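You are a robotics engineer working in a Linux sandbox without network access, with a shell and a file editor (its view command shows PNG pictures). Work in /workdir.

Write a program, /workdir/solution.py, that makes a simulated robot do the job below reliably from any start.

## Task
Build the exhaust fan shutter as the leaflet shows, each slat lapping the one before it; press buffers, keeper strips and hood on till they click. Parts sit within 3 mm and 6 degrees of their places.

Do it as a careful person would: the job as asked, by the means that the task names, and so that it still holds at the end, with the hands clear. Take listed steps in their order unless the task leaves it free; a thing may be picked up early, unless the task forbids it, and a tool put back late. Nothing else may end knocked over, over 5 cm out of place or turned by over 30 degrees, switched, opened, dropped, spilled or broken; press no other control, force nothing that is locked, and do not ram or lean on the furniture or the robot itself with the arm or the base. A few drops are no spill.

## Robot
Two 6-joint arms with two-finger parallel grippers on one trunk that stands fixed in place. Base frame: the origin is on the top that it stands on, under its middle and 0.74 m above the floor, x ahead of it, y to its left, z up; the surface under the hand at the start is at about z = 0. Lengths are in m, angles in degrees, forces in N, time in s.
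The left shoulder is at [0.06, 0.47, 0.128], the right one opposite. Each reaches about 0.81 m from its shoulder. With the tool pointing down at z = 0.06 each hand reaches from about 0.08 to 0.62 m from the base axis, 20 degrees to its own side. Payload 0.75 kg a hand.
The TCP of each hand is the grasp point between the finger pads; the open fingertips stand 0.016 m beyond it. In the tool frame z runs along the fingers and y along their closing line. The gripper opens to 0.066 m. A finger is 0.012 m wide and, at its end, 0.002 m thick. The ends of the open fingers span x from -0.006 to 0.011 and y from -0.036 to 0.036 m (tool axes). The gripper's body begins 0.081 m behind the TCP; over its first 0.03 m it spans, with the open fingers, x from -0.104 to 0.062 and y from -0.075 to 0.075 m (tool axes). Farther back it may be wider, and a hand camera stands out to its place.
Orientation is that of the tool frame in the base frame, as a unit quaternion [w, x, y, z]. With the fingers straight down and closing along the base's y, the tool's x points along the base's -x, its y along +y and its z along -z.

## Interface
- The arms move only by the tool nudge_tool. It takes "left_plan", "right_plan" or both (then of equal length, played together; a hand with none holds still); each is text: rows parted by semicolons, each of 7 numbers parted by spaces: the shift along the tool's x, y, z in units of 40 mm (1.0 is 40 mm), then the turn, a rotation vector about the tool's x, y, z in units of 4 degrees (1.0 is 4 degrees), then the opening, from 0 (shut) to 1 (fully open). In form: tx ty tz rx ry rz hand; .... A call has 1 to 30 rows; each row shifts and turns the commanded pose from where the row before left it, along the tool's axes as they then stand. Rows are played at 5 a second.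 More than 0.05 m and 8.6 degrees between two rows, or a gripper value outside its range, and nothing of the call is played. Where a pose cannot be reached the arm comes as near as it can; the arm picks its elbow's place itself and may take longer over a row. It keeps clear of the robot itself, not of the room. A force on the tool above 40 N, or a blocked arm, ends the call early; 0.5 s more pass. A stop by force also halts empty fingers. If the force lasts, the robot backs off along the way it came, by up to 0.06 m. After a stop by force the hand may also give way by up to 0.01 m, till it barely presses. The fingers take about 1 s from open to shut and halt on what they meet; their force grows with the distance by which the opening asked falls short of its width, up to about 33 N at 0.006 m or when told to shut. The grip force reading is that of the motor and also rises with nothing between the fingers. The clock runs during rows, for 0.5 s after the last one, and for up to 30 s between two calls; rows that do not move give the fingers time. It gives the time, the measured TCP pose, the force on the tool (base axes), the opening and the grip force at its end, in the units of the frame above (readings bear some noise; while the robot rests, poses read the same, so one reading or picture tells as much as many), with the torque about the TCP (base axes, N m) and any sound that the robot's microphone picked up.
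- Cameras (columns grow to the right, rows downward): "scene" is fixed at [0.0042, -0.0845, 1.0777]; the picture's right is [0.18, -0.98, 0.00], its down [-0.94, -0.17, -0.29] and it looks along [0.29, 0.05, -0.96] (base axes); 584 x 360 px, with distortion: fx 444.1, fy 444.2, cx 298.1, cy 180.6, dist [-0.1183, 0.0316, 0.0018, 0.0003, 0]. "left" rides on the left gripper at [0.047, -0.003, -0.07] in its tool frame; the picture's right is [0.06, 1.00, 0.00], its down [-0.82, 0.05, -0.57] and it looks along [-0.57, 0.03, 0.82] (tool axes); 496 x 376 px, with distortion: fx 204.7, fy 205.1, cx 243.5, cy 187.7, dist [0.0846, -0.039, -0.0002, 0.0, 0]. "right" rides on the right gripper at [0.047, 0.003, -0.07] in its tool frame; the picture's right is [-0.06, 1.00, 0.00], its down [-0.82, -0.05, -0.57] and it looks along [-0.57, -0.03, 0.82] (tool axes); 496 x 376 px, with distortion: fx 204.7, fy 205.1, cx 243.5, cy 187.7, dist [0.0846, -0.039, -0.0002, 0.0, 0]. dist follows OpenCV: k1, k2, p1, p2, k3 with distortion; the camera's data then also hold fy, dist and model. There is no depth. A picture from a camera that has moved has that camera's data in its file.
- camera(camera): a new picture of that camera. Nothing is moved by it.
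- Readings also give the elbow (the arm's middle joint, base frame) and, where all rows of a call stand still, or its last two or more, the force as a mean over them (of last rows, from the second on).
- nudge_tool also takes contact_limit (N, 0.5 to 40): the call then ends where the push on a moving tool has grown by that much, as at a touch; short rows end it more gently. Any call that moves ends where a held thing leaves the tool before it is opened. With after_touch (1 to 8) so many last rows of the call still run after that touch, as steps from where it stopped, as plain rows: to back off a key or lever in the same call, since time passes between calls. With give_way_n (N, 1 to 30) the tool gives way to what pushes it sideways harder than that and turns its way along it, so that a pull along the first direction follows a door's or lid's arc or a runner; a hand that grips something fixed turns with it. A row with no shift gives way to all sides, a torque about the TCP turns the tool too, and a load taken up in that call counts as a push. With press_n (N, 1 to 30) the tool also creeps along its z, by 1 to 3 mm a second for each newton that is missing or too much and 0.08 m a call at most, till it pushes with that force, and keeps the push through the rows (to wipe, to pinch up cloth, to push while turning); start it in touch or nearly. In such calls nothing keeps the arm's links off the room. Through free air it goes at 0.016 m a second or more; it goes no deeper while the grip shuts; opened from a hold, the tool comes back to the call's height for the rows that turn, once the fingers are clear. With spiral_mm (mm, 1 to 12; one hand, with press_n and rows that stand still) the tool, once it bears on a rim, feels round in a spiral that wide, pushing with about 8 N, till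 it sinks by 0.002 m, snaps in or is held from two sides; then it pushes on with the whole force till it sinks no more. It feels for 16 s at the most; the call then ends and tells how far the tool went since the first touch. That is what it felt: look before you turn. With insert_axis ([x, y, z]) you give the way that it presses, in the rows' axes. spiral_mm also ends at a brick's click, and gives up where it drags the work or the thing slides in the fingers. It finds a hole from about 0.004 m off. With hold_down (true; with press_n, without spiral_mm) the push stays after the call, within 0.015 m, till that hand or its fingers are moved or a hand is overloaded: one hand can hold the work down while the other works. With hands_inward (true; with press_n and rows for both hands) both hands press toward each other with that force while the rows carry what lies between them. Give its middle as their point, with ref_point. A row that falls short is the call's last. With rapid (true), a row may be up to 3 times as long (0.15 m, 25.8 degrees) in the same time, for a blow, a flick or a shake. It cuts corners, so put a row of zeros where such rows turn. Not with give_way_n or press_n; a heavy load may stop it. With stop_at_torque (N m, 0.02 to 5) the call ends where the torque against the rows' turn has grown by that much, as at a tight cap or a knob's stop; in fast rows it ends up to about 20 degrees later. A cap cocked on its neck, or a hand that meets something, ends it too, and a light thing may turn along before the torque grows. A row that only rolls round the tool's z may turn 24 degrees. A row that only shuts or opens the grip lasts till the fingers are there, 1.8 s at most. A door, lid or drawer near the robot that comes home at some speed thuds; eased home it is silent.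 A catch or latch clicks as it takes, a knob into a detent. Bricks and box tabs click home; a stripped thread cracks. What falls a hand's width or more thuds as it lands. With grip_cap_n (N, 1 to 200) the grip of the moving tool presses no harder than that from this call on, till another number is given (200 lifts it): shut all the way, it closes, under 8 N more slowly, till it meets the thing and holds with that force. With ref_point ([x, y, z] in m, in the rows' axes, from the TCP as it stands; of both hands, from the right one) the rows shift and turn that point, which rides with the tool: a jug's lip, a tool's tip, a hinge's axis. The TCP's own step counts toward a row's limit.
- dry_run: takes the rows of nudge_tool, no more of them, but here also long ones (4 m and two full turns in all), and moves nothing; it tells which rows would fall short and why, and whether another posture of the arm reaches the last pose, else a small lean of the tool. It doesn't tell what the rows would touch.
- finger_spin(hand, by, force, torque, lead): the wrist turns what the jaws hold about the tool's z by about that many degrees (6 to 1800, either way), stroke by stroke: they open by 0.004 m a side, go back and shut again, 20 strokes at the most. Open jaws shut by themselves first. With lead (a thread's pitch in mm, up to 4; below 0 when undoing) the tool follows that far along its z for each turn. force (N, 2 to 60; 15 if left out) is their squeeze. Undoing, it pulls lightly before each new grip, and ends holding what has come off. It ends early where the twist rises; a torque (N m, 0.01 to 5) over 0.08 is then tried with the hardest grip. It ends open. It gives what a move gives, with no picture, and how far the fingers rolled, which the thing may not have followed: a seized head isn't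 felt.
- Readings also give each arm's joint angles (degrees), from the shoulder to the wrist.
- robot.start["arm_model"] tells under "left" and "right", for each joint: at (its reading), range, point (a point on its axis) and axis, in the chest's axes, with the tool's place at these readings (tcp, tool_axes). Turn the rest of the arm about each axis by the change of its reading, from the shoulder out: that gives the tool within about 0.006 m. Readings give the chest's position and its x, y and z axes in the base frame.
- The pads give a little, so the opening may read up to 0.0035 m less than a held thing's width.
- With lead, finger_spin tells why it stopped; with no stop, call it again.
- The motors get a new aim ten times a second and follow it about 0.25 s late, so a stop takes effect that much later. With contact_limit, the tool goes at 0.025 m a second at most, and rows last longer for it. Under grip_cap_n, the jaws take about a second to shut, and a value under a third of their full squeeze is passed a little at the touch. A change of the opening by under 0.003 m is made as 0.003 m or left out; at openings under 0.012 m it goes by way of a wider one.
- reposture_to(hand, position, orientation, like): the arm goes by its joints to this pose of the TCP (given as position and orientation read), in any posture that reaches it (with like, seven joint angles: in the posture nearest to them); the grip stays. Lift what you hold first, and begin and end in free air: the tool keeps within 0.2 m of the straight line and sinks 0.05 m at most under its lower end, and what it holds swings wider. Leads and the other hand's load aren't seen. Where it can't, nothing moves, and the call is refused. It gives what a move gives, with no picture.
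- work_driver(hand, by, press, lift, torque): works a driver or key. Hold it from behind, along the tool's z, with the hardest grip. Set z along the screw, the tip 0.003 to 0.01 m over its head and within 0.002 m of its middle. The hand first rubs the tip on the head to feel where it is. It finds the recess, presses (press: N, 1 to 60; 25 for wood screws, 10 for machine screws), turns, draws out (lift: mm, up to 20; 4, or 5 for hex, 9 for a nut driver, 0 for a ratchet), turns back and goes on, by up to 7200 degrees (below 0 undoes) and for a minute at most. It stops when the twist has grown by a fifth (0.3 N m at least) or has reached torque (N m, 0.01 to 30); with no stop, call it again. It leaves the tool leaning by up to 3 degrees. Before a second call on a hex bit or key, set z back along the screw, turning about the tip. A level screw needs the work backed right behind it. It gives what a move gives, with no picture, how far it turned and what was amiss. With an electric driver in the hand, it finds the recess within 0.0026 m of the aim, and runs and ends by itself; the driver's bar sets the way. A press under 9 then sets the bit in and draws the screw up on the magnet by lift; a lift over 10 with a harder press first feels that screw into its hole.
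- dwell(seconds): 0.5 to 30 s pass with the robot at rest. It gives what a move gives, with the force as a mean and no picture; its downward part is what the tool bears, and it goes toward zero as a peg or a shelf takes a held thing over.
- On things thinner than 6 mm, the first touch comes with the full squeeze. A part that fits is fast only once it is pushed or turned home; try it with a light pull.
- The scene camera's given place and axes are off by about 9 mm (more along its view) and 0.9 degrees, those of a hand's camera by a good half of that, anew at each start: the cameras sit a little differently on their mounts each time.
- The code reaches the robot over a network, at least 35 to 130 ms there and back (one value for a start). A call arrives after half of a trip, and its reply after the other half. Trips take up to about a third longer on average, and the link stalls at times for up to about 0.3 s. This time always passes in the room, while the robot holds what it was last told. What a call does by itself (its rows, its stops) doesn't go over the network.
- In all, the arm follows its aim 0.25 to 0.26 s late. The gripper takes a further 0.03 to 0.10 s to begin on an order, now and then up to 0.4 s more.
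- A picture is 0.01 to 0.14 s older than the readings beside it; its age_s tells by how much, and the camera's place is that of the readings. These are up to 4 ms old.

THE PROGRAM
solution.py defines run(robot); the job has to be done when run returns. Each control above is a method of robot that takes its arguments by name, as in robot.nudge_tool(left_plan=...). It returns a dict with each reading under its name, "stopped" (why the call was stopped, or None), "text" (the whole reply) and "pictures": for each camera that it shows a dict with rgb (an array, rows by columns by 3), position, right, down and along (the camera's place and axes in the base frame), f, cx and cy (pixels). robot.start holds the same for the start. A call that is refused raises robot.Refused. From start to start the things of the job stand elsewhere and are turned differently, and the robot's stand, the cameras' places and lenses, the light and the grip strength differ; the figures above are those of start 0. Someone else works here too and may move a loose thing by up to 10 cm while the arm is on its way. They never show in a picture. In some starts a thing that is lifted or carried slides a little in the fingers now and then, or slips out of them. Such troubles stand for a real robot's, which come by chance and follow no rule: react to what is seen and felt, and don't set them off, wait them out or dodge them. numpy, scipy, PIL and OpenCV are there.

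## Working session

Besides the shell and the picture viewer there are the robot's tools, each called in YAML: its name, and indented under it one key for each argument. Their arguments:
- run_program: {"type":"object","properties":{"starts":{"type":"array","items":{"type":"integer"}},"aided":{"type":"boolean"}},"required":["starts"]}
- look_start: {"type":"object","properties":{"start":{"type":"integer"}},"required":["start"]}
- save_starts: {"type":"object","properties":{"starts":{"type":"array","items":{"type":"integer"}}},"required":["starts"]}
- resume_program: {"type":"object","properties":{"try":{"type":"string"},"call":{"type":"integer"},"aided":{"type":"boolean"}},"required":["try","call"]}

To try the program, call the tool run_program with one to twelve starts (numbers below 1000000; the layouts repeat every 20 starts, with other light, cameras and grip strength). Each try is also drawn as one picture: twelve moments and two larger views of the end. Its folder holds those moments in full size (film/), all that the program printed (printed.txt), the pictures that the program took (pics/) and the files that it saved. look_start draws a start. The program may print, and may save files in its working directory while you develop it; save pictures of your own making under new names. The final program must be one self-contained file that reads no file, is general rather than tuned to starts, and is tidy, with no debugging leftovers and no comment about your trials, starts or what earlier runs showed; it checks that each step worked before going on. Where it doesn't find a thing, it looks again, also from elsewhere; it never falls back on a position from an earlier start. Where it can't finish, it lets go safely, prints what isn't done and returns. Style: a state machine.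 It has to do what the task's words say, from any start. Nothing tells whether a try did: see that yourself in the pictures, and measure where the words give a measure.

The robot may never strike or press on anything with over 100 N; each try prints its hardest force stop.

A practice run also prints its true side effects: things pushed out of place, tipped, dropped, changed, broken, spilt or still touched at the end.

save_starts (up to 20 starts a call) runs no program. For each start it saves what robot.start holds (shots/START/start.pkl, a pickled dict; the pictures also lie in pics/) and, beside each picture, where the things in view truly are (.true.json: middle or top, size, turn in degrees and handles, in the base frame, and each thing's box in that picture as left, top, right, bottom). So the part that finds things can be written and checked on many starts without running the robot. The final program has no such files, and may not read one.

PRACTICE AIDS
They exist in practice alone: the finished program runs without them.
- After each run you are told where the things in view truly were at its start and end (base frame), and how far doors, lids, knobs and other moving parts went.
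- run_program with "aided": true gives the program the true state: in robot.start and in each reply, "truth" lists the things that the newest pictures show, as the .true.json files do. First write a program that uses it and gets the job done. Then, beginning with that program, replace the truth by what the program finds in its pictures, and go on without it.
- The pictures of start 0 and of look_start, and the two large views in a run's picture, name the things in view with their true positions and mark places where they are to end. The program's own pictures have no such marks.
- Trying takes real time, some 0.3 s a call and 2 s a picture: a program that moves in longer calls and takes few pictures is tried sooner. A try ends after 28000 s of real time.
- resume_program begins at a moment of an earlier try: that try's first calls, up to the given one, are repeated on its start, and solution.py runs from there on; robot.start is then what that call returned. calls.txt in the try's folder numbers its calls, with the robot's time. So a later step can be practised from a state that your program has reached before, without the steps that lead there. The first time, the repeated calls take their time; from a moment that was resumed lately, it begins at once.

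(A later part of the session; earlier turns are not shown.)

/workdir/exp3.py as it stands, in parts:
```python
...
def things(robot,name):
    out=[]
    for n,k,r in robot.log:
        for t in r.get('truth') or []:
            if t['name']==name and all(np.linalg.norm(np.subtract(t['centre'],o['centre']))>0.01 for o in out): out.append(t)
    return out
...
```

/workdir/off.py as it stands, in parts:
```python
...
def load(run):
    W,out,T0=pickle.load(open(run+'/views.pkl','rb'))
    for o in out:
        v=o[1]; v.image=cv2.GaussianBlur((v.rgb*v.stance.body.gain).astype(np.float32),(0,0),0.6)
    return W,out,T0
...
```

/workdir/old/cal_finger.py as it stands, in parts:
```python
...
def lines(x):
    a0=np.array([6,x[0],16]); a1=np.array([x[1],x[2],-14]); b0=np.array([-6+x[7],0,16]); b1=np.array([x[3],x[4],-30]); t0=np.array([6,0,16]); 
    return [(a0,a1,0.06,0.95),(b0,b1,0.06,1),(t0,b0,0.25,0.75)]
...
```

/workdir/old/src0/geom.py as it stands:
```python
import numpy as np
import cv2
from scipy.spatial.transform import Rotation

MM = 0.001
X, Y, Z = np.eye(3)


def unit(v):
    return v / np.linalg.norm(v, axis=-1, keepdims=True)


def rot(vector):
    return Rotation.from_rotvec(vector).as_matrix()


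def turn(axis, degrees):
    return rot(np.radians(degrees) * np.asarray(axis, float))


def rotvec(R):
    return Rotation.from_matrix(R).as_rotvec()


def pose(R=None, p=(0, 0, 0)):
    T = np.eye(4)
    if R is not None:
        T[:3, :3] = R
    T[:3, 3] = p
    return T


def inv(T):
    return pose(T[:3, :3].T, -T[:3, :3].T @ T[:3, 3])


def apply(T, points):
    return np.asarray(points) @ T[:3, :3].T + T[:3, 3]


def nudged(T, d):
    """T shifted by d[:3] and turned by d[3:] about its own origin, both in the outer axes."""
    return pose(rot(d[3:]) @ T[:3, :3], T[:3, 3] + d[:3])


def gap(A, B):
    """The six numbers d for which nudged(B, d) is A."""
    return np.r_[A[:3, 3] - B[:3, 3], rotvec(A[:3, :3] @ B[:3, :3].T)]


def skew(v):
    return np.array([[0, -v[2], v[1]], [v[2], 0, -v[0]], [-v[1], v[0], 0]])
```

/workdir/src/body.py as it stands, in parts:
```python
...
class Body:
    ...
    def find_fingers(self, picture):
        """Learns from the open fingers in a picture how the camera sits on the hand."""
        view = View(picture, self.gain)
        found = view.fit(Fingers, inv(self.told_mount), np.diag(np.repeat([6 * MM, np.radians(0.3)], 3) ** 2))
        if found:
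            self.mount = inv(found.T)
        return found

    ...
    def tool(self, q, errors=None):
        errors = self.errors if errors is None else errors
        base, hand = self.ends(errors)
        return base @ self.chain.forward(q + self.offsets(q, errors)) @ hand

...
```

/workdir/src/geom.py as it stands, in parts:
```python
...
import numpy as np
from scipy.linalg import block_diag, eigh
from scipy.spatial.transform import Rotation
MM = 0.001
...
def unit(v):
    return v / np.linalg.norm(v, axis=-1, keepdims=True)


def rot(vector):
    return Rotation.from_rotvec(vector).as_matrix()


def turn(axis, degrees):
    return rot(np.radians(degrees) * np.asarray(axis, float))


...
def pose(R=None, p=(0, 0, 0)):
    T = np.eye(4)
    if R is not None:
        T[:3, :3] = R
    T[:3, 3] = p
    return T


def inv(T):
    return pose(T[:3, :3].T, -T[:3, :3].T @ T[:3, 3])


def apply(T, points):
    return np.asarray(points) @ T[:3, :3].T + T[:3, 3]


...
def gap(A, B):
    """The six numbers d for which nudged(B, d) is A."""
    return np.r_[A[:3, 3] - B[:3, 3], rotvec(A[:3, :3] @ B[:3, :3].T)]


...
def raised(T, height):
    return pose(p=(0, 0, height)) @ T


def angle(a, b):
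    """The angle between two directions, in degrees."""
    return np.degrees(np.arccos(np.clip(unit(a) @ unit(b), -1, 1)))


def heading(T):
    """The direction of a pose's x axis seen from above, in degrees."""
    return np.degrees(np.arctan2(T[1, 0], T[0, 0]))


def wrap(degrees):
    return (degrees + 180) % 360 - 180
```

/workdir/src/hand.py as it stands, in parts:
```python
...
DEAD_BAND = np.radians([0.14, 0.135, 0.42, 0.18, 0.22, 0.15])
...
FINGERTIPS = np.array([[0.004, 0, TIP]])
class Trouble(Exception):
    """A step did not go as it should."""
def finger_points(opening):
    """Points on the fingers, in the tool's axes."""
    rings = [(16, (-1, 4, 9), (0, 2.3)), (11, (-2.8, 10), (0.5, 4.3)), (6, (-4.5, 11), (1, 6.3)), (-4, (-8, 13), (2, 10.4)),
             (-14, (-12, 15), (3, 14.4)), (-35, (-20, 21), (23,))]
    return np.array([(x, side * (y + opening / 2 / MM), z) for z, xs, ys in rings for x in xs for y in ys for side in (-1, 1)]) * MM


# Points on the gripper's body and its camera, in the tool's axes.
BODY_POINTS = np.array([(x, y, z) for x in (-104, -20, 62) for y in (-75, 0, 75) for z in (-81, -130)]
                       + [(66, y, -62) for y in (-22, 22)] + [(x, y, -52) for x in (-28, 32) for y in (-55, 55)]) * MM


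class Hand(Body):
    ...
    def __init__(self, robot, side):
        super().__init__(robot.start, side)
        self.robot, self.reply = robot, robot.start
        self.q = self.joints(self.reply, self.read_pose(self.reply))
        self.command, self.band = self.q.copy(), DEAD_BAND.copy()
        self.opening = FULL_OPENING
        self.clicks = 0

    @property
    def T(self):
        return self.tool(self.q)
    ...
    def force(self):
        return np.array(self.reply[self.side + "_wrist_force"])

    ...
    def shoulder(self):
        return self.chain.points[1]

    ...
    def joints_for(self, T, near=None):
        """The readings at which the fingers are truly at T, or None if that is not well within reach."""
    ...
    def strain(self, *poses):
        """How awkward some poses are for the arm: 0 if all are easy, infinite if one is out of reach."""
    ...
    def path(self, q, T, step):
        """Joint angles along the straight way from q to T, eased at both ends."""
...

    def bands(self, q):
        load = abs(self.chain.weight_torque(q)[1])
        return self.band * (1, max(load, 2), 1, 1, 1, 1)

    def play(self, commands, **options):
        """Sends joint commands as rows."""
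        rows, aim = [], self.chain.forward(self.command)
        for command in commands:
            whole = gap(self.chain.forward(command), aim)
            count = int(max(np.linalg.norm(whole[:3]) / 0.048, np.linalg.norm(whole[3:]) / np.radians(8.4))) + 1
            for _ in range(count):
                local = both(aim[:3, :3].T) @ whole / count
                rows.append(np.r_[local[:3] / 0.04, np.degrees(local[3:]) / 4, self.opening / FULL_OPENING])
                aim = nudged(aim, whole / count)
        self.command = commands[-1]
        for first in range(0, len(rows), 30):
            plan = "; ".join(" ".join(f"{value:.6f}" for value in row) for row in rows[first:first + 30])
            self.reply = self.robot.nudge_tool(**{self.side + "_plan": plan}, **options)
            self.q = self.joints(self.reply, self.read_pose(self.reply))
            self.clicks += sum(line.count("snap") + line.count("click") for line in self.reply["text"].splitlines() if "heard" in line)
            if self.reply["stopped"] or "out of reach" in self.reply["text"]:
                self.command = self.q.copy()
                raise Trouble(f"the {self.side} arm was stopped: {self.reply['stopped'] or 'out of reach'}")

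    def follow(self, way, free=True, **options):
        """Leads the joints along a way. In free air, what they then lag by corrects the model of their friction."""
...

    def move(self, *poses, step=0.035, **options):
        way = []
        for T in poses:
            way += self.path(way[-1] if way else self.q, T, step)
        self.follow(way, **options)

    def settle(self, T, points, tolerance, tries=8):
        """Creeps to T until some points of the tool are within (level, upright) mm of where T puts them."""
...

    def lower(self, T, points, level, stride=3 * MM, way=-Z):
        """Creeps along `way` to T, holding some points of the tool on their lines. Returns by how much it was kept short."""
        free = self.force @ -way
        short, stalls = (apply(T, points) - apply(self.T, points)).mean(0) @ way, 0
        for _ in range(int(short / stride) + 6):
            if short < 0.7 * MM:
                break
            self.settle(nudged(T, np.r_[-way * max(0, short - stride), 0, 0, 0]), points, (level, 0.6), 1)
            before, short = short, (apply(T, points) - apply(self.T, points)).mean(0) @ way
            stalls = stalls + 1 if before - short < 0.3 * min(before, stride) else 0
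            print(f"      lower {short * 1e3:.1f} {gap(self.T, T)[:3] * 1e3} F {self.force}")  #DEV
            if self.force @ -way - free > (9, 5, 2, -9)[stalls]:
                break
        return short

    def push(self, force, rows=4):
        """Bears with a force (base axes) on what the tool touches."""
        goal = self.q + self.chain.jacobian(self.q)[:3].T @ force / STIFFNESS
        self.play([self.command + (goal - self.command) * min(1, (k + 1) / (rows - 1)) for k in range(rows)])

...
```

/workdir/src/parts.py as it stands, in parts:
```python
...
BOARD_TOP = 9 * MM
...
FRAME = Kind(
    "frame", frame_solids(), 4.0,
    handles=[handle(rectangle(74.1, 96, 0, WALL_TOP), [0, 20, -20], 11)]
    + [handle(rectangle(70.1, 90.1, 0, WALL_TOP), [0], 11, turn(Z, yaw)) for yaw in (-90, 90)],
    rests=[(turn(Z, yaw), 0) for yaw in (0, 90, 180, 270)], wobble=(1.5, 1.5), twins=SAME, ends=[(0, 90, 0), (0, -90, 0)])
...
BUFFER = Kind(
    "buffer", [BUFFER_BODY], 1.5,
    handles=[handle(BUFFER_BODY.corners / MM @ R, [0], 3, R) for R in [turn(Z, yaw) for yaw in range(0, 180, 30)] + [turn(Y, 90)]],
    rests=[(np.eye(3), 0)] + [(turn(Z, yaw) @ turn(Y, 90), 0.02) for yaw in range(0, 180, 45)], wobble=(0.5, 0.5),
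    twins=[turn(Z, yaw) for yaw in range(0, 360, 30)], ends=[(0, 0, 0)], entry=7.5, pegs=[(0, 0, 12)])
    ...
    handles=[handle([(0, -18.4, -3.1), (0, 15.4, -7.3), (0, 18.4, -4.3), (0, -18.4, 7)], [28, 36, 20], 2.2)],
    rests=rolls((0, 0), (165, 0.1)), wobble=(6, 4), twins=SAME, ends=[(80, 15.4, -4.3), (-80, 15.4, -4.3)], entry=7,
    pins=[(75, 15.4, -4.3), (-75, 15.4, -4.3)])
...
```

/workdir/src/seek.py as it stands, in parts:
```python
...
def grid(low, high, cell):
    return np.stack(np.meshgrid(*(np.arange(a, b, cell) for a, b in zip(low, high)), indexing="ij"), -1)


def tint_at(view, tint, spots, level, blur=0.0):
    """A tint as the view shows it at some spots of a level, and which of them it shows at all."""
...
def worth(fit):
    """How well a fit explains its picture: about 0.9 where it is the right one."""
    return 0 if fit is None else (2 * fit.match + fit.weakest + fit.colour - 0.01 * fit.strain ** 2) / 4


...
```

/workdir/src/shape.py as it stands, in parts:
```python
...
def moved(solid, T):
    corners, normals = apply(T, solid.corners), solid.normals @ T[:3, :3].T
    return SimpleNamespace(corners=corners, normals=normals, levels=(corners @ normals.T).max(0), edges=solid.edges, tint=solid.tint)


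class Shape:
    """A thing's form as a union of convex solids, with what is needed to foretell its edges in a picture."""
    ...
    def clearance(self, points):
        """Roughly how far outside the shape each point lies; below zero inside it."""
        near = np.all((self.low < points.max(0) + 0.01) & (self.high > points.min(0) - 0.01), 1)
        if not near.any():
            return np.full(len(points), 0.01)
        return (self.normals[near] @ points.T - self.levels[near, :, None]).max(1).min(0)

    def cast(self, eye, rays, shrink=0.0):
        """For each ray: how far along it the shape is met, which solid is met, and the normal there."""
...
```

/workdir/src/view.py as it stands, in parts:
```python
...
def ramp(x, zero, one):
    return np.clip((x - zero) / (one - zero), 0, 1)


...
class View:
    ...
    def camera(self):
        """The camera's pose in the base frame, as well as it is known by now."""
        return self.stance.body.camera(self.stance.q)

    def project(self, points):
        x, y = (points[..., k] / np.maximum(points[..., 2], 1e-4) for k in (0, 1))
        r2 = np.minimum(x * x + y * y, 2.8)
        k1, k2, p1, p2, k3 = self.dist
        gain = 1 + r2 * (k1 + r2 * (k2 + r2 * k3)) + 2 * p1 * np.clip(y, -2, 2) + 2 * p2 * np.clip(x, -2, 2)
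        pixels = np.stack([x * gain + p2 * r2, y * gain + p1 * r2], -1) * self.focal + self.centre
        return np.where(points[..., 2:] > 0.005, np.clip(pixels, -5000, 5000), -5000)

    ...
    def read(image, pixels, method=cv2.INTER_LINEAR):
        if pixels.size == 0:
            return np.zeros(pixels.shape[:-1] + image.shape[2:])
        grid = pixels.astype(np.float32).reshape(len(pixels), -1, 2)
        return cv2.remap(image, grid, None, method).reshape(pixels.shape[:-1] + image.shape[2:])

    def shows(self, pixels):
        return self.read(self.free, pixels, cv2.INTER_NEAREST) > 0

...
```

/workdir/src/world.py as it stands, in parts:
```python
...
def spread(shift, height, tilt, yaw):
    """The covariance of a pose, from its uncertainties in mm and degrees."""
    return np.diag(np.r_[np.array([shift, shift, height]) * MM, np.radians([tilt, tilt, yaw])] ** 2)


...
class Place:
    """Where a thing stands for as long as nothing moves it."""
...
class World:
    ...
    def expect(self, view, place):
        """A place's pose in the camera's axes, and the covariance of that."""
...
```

```bash
cd /workdir && sed -i 's/rolls((0, 0), (165, 0.1))/rolls((0, 0), (165, 0.15))/' src/parts.py && sed -i 's/^from scipy.linalg import block_diag, eigh/from scipy.linalg import block_diag, eigh\nfrom scipy.ndimage import minimum_filter1d/' src/geom.py && cat >> src/geom.py <<'E'


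def note(*words):  #DEV
    note.out(*words)  #DEV
note.out = lambda *words: None  #DEV
E
cat > src/scene.py <<'E'
from src.seek import *

CELL = 2.5 * MM
MAT_TOP = 1.5 * MM
CLUTTER_TOP = 0.022
LEAFLET_LEAN = 0.4
FRAME_BULK = Shape([box(-109, 109, -99, 99, 0, 6, ""), box(-93, 93, -99, 99, 0, 44, "")])
# The camera's pole and the arms' own feet: x, y, radius and height.
POSTS = np.array([(0, 0, 0.06, 1.0), (0.06, 0.47, 0.075, 0.2), (0.06, -0.47, 0.075, 0.2)])


class Scene:
    """What is known of the table: the frame with the parts seated in it, the bare ground and the leaflet."""

    def __init__(self, world):
        self.world, self.frame, self.seated, self.assembly = world, None, [], FRAME.shape
        self.spots = grid(*TABLE, CELL)
        self.mat, self.board, self.paper = np.zeros((3,) + self.spots.shape[:2], np.float32)
        self.leaflet_foot = np.full(self.spots.shape[1], 9.0)

    def add_seated(self, kind, T):
        self.seated.append((kind, T))
        self.assembly = Shape(FRAME.solids + [moved(solid, at) for part, at in self.seated for solid in part.solids])

    def over_frame(self, points, margin=0.0):
        if self.frame is None:
            return np.zeros(points.shape[:-1], bool)
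        local = (points[..., :2] - self.frame.T[:2, 3]) @ self.frame.T[:2, :2]
        return np.all(np.abs(local) < FRAME.size[:2] / 2 + margin, -1)

    def chart(self, view):
        """Notes where a view shows bare mat, bare board and paper. What earlier views showed there fades."""
        for layer, tint, level in ((self.mat, "mat", MAT_TOP), (self.board, "wood", BOARD_TOP), (self.paper, "pale", 0)):
            found, seen = tint_at(view, tint, self.spots, level)
            if self.frame:
                near = seen & self.over_frame(self.spots, 0.07)
                eye, *spots = apply(inv(self.frame.T), np.vstack([view.camera[:3, 3], np.insert(self.spots[near], 2, level, 1)]))
                seen[near] = FRAME_BULK.cast(eye, np.reshape(spots, (-1, 3)) - eye)[0] > 1
            layer[seen] = np.maximum(0.7 * layer, found)[seen]
            layer[self.over_frame(self.spots, 3 * MM)] = tint == "mat"

    def chart_anew(self, views):
        for layer in (self.mat, self.board, self.paper):
            layer[:] = 0
        for view in views:
            self.chart(view)
        sheet = cv2.blur(self.paper * (np.maximum(self.mat, self.board) < 0.5), (9, 9)) > 0.35
        sheet = cv2.morphologyEx(sheet.astype(np.uint8), cv2.MORPH_CLOSE, np.ones((9, 9)))
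        sheet = cv2.morphologyEx(sheet, cv2.MORPH_OPEN, np.ones((33, 49)))
        self.leaflet_foot = minimum_filter1d(np.where(sheet.any(0), self.spots[sheet.argmax(0), 0, 0], 9), 9)

    def cells(self, points):
        return tuple(np.clip(np.round((points[:, :2] - TABLE[0]) / CELL).astype(int), 0, np.array(self.mat.shape) - 1).T)

    def ground(self, points):
        """The height of what lies under some points, the frame left aside."""
        mat, board = (ramp(layer[self.cells(points)], 0.15, 0.45) for layer in (self.mat, self.board))
        return board * BOARD_TOP + (1 - board) * (1 - mat) * CLUTTER_TOP

    def elbow_room(self, points):
        """How far points stay from the tall things."""
        leaflet = self.leaflet_foot[self.cells(points)[1]] + LEAFLET_LEAN * points[:, 2] - points[:, 0] - 0.01
        posts = np.maximum(np.linalg.norm(points[:, None, :2] - POSTS[:, :2], axis=2) - POSTS[:, 2], points[:, 2:] - POSTS[:, 3])
        return np.minimum(leaflet, posts.min(1))

    def room(self, points):
        """How far points stay from everything."""
        room = points[:, 2] - self.ground(points)
        near = self.over_frame(points, 0.01)
        if near.any():
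            built = self.assembly.clearance(apply(inv(self.frame.T), points[near]))
            room[near] = np.minimum(room[near], np.maximum(built, points[near, 2] - FRAME.size[2] - 0.03))
        return np.minimum(room, self.elbow_room(points))

    def blockers(self, view):
        return [(self.assembly, inv(view.camera) @ self.frame.T)] if self.frame else []

    def is_loose(self, lead):
        """Whether a lead can be anything but the frame or a part that is seated in it."""
        if lead.kind is FRAME or not self.over_frame(lead.point):
            return True
        seats = [(self.frame.T @ T)[:2, 3] for kind, T in self.seated if kind is lead.kind]
        return lead.kind.shape.tint != "pale" and all(np.linalg.norm(lead.point[:2] - seat) > 0.025 for seat in seats)

    def sight(self, view, kind, place, blockers, least=0.68):
        """Looks for a thing at its place in a view, and learns from it. Tells whether it was there."""
        T, cov = self.world.expect(view, place)
        fit = view.fit(kind.shape, T, 2 * cov, blockers)
        note("  sight", kind.name, view, kind, fit, T)  #DEV
        if worth(fit) > least:
            self.world.add(view, place, fit)
        return worth(fit) > least

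    def sight_frame(self, view, blockers=()):
        """Finds the frame in a view, close by or a little way off."""
        for shift in (0, 8, 20):
            place = Place(self.frame.T, spread(shift, 0.2, 0.05, shift / 2)) if shift else self.frame
            frame = inv(view.camera) @ place.T
            if self.sight(view, FRAME, place, [(kind.shape, frame @ T) for kind, T in self.seated] + list(blockers), 0.68 + 0.003 * shift):
                self.frame = place
                return True
        return False

    def touch_frame(self):
        """The frame has been touched and may have crept."""
        self.frame = Place(pose(turn(Z, heading(self.frame.T)), self.frame.T[:3, 3] * (1, 1, 0)), spread(2, 0.2, 0.05, 1))
E
cat > src/plan.py <<'E'
from src.scene import *

CRUISING_HEIGHT = 0.075
FRAME_HOME = np.array([0.275, 0.045, 180])
LEANS = (0, 10, -10, 20, -20, 28, -28, 35, -40)
PAD_GIVE = 1.1 * MM


def cheapest(options, extra):
    """Of some (cost, item), the one that costs least with extra(item) added, which is dear to reckon."""
    best = np.inf, None
    for cost, item in sorted(options, key=lambda option: option[0]):
        if cost >= best[0]:
            break
        best = min(best, (cost + extra(item), item), key=lambda option: option[0])
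    return best


def tilt(T):
    return angle(T[:3, 2], Z)


def slant(T):
    return angle(T[:3, 2], -Z)


class Grasp:
    """A way to grip a part from above, with the fingers closing level and the camera looking along the handle."""

    def __init__(self, handle, way, offset, lean):
        self.handle, self.way, self.offset, self.lean = handle, way, offset, lean

    def at(self, P):
        """The tool's pose for a part at P, and the part's width between the fingers."""
        axis = self.way * P[:3, :3] @ self.handle.axis
        across = unit(np.cross(-Z, axis))
        R = np.c_[np.cross(across, -Z), across, -Z] @ turn(Y, self.lean)
        section = apply(P, self.handle.section) + self.offset * axis
        side, height = section @ across, section[:, 2]
        widest = min(height[side > side.max() - 2.5 * MM].max(), height[side < side.min() + 2.5 * MM].max())
        tips = min(height.min() + self.handle.clear, widest - 1.5 * MM) + 5 * MM * abs(R[2, 0])
        touch = section.mean(0) + across * ((side.max() + side.min()) / 2 - side.mean())
        touch[2] = min(touch[2], tips + 6 * MM)
        return pose(R, touch + R[:, 2] * (tips - touch[2]) / R[2, 2] - R @ FINGERTIPS[0]), np.ptp(side)


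def grasps(kind, P):
    """The grasps of a part at P, each with its cost."""
    return [(abs(lean) / 15 + 0.25 * rank + 1.5 * (kind is FRAME and handle is not kind.handles[0]), Grasp(handle, way, offset, lean))
            for handle in kind.handles if abs(P[2, :3] @ handle.axis) < 0.45
            for way in (1, -1) for rank, offset in enumerate(handle.offsets) for lean in LEANS[:9 if kind is BUFFER else 7]]


def squared(kind, held):
    """A part's pose in the tool once the pads have turned it flat against them, if it is nearly so."""
    facing = held[:3, np.abs(held[1, :3]).argmax()]
    facing = facing * np.sign(facing[1])
    if kind is BUFFER or angle(facing, Y) > 18:
        return held
    pads = pose(p=FINGERTIPS[0] - 3 * MM * Z)
    return pads @ pose(rot(np.cross(facing, Y))) @ inv(pads) @ held


def unrest(kind, P):
    """How far a part that is let go at P is from standing: 0 if it stands, 4 if it will lie, 8 on its head."""
    if kind is not BUFFER:
        return min(angle(P[2, :3], R[2]) / 10 + 4 * (R[2, 2] < 0.9) for R, _ in kind.rests)
    return min(abs(tilt(P) - rest) / 12 + rest / 22.5 + 9 * (abs(tilt(P) - rest) > 28) for rest in (0, 90, 180))


class Planner:
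    """Chooses the poses of the hands."""

    def __init__(self, scene, hands):
        self.scene, self.hands, self.failed = scene, hands, []

    def effort(self, hand, T, opening, margin=0.0):
        """The cost of a pose: for an awkward posture, for coming near things, and for having failed before."""
        cost = hand.strain(T)
        if cost == np.inf:
            return cost
        fingers = margin + 1 * MM - self.scene.room(apply(T, finger_points(opening)))
        body = margin + 8 * MM - self.scene.room(apply(T, BODY_POINTS))
        again = sum(4 * np.exp(-np.sum((gap(T, other) / np.repeat([0.012, 0.3], 3)) ** 2)) for other in self.failed)
        return cost + np.clip(fingers, 0, 6 * MM).sum() / (10 * MM) + max(body.max(), 0) / (3 * MM) + again

    def vantage(self, hand, corners, azimuth, dip=22):
        """A pose from which a hand's camera sees some corners, looking about that way and `dip` degrees off straight down."""
        def stand(option):
            swing, tip, aim, roll, distance = option
            R = turn(Z, azimuth + swing) @ turn(X, roll) @ DOWN @ turn(Y, aim - dip - tip)
            return pose(R, corners.mean(0) - R @ (turn(Y, -aim) @ Z * distance + hand.mount[:3, 3]))

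        def extra(option):
            T = stand(option)
            hidden = 12 * np.mean(~hand.blank.shows(hand.blank.project(apply(inv(T @ hand.mount), corners))))
            return hidden + self.effort(hand, T, FULL_OPENING, 0.025)

        options = itertools.product((0, 20, -20, 45, -45, 90, -90, 180), (0, 15, -15), (18, 27), (0, 20, -20), np.arange(0.13, 0.29, 0.03))
        cost, best = cheapest([(abs(o[0]) / 40 + abs(o[1]) / 15 + abs(o[3]) / 15 + o[4] / 0.07, o) for o in options], extra)
        note("  vantage", hand.side, cost, best)  #DEV
        if cost > 14:
            raise Trouble("there is no place to look from")
        return stand(best)

    def route(self, hand, T, load):
        """The joint angles of a way to T that stays high and clear of the tall things, with some points of a load."""
        points = np.vstack([BODY_POINTS, finger_points(FULL_OPENING), load])
        first, last = (raised(P, max(0, CRUISING_HEIGHT - apply(P, points)[:, 2].min())) for P in (hand.T, T))
        wanted = min(0.025, *(self.scene.elbow_room(apply(P, points)).min() - 2 * MM for P in (hand.T, T)))
        hubs = [(x, P[1, 3], max(first[2, 3], last[2, 3]) + lift) for lift in (0, 0.05) for x in (0.28, 0.22, 0.34) for P in (last, first)]
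        best = -np.inf, None
        for stops in [[]] + [[pose(P[:3, :3], hub) for P in (first, last)] for hub in hubs]:
            stops = [P for P in [first] + stops + [last] if hand.joints_for(P) is not None]
            way = hand.way(stops + [T])
            room = min(self.scene.elbow_room(apply(hand.tool(q), points)).min() for q in way)
            best = max(best, (room, way), key=lambda option: option[0])
            if room > wanted:
                break
        return best[1]

    def frame_sites(self):
        """The best few places for the frame, each with its cost: on bare mat, where both hands reach all of it."""
        footprint = np.insert(grid(-FRAME.size[:2] / 2 - 0.008, FRAME.size[:2] / 2 + 0.012, 0.008).reshape(-1, 2), 2, 0, 1)
        sites = []
        for shift in itertools.product(np.arange(-30, 41, 10) * MM, np.arange(-30, 41, 5) * MM, (0, -6, 6)):
            x, y, yaw = FRAME_HOME + shift
            site = pose(turn(Z, yaw), (x, y, 0))
            sites.append((self.remoteness(site) + 60 * np.mean(self.scene.ground(apply(site, footprint)) > 4 * MM), site))
        return sorted(sites, key=lambda site: site[0])[:6]

    @staticmethod
    def remoteness(T):
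        """How far a frame at T is from where the hands reach it best; up to 1 is near enough."""
        return np.linalg.norm(np.r_[T[:2, 3] - FRAME_HOME[:2], wrap(heading(T) - FRAME_HOME[2])] / (0.025, 0.018, 12))

    def delivery(self, hand, held, width, goals):
        """The cheapest of some (cost, pose) to which a hand can bring a part."""
        options = [(cost + 0.1 * max(0, slant(P @ inv(held)) - 22), P) for cost, P in goals if slant(P @ inv(held)) < 38]
        return cheapest(options, lambda P: self.effort(hand, P @ inv(held), width + 3 * MM) + hand.strain(raised(P, 0.05) @ inv(held)))

    @staticmethod
    def detour(kind, held):
        """The cost of a grip that cannot deliver: the part has to be handed over or set down first."""
        if kind is not BUFFER and slant(held) > 60:
            return 8 + 4 * ramp(abs(held[0, 3]), 0.045, 0.02)
        return 12 + min(unrest(kind, pose(DOWN @ turn(Y, lean)) @ held) for lean in LEANS)

    def pick(self, kind, P, goals):
        """The hand, grasp and opening with which to pick up a part at P."""
        sunk = max(0, np.median(self.scene.ground(apply(P, 1.6 * kind.corners))).clip(0, BOARD_TOP) * (kind is BUFFER)
                   - apply(P, kind.shape.corners)[:, 2].min())

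        def extra(option):
            hand, grasp, spare = option
            T, width = grasp.at(P)
            cost = self.effort(hand, raised(T, sunk), width + spare) + hand.strain(raised(T, 0.05))
            if cost == np.inf:
                return cost
            held = squared(kind, inv(T) @ P)
            return cost + min(self.delivery(hand, held, width, goals)[0], self.detour(kind, held))

        options = [(cost + narrow, (hand, grasp, spare)) for cost, grasp in grasps(kind, P) for hand in self.hands
                   for narrow, spare in ((0, 0.013), (0.8, 0.007))]
        cost, best = cheapest(options, extra)
        if best is None:
            raise Trouble(f"the {kind.name} is out of reach")
        note("  pick", best[0].side, cost, best[1].way, best[1].offset, best[1].lean, best[2], "sunk", sunk)  #DEV
        return best

    def parking(self, hand, kind, held, width, helper):
        """A pose in which to set a part down on bare ground, upright if it can be, where `helper` reaches it."""
        span = kind.size[:2] / 2 + (0.03 if kind is BUFFER else 0.012)
        footprint = np.insert(grid(-span, span + 1e-3, span / np.ceil(span / 0.008)).reshape(-1, 2), 2, 0, 1)
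        points = np.vstack([apply(held, kind.shape.corners), finger_points(width)])
        stances = [(unrest(kind, pose(R) @ held), R) for lean in LEANS for roll in (0, 6, -6) for R in [DOWN @ turn(X, roll) @ turn(Y, lean)]]
        stances = sorted(stances, key=lambda stance: stance[0])[:3]
        options = []
        for spot in grid((0.14, -0.42), (0.47, 0.43), 0.025).reshape(-1, 2):
            away = np.linalg.norm(spot - hand.T[:2, 3]) / 0.2 + 8 * ramp(np.linalg.norm(spot - helper.shoulder[:2]), 0.48, 0.66)
            for yaw in range(0, 360, 30):
                under = apply(pose(turn(Z, yaw), np.r_[spot, 0]), footprint)
                heights = self.scene.ground(under)
                level = min(np.median(heights), BOARD_TOP)
                rough = 30 * np.mean((np.abs(heights - level) > 3 * MM) | self.scene.over_frame(under))
                for cost, R in stances:
                    R = turn(Z, yaw) @ R
                    T = pose(R, np.r_[spot - (R @ apply(held, kind.middle))[:2], level - (points @ R[2]).min()])
                    options.append((cost + away + rough, T))
        cost, T = cheapest(options, lambda T: self.effort(hand, raised(T, 1 * MM), width + 0.008) + hand.strain(raised(T, 0.05)))
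        note("  parking", cost, T)  #DEV
        if T is None:
            raise Trouble(f"there is nowhere to set the {kind.name} down")
        return T

    def meeting(self, giver, held, taker, kind, goals):
        """Where the giver is to hold out a part, and the taker's pose in the part's axes."""
        fingers = apply(inv(held), finger_points(0.04))
        takes = []
        for cost, grasp in grasps(kind, np.eye(4)):
            G, width = grasp.at(np.eye(4))
            apart = np.linalg.norm(apply(G, finger_points(width + 0.014))[:, None] - fingers, axis=2).min()
            takes.append((cost + 8 * ramp(apart, 0.035, 0.01) + min(self.delivery(taker, inv(G), width, goals)[0], 10), G))
        options = []
        for cost, G in sorted(takes, key=lambda take: take[0])[:4]:
            down = unit(G[:3, 2] + held[2, :3])
            across = unit(np.cross(down, X))
            level = np.c_[np.cross(across, down), across, down].T
            for x, y, yaw, roll in itertools.product((0.25, 0.32), (-0.16, -0.08, 0, 0.08, 0.16), range(0, 360, 20), (0, 12, -12)):
                P = pose(turn(Z, yaw) @ turn(X, roll) @ DOWN @ level, (x, y, 0.13))
                if (P @ G)[1, 2] * taker.shoulder[1] < -0.6 * np.linalg.norm((P @ G)[:2, 2]) * abs(taker.shoulder[1]):
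                    options.append((cost + abs(roll) / 12 + abs(wrap(2 * yaw)) / 80 + 1.0 * self.scene.over_frame(P[:3, 3]), (P, G)))

        def extra(option):
            P, G = option
            return (self.effort(giver, P @ inv(held), FULL_OPENING) + giver.strain(P @ inv(held) @ pose(p=-0.07 * Z))
                    + self.effort(taker, P @ G, FULL_OPENING) + taker.strain(P @ G @ pose(p=-0.09 * Z)))

        cost, best = cheapest(options, extra)
        note("  meeting", cost, best)  #DEV
        if best is None:
            raise Trouble("the hands cannot meet")
        return best
E
python3 - <<'E'
s=open('/workdir/src/hand.py').read()
s=s.replace('''    def move(self, *poses, step=0.035, **options):
        way = []
        for T in poses:
            way += self.path(way[-1] if way else self.q, T, step)
        self.follow(way, **options)
''','''    def move(self, *poses, step=0.035, **options):
        self.follow(self.way(poses, step), **options)
''')
s=s.replace('''    def bands(self, q):''','''    def way(self, poses, step=0.035):
        way = []
        for T in poses:
            if T is poses[-1] or np.abs(gap(T, self.tool(way[-1] if way else self.q))).max() > 2 * MM:
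                way += self.path(way[-1] if way else self.q, T, step)
        return way

    def bands(self, q):''')
s=s.replace("        self.command = commands[-1]\n","        self.command = self.sent = commands[-1]\n")
s=s.replace("        self.command, self.band = self.q.copy(), DEAD_BAND.copy()\n","        self.command, self.sent, self.band = self.q.copy(), self.q.copy(), DEAD_BAND.copy()\n")
s=s.replace("        self.clicks = 0\n","        self.clicks = 0\n        self.find_fingers(self.reply[\"pictures\"][side])\n        self.blank = self.view(self.reply[\"pictures\"][side], self.reply)\n")
a=s.index('    def lower('); b=s.index('    def push(')
s=s[:a]+'''    def lower(self, T, points, level, stride=3 * MM):
        """Creeps down to T, holding some points of the tool on their lines. Returns by how much it was kept short."""
        free, stalls, lead = self.force[2], 0, 0
        short = (apply(self.T, points) - apply(T, points))[:, 2].mean()
        for _ in range(int(short / stride) + 6):
            if short < 0.7 * MM:
                break
            self.settle(raised(T, max(0, short - stride)), points, (level, 0.6), 1)
            before, short = short, (apply(self.T, points) - apply(T, points))[:, 2].mean()
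            stalls = stalls + 1 if before - short < 0.3 * min(before, stride) else 0
            lead = lead + self.sent - self.command if stalls else 0
            note("      lower", short * 1e3, gap(self.T, T) * np.repeat([1e3, 57.3], 3), "F", self.force)  #DEV
            if self.force[2] - free > (9, 5, 2, -np.inf)[stalls]:
                break
        self.command = self.command + lead
        return short

'''+s[b:]
s=s.replace("for y in (-75, 0, 75) for z in (-81, -130)]","for y in range(-75, 76, 25) for z in (-81, -130)]")
s=s.replace("for y in (-55, 55)]) * MM","for y in (-55, 55)]\n                       + [(x, y, -220) for x in (-45, 45) for y in (-45, 45)]) * MM")
open('/workdir/src/hand.py','w').write(s)
E
```

```text
(no output)
```

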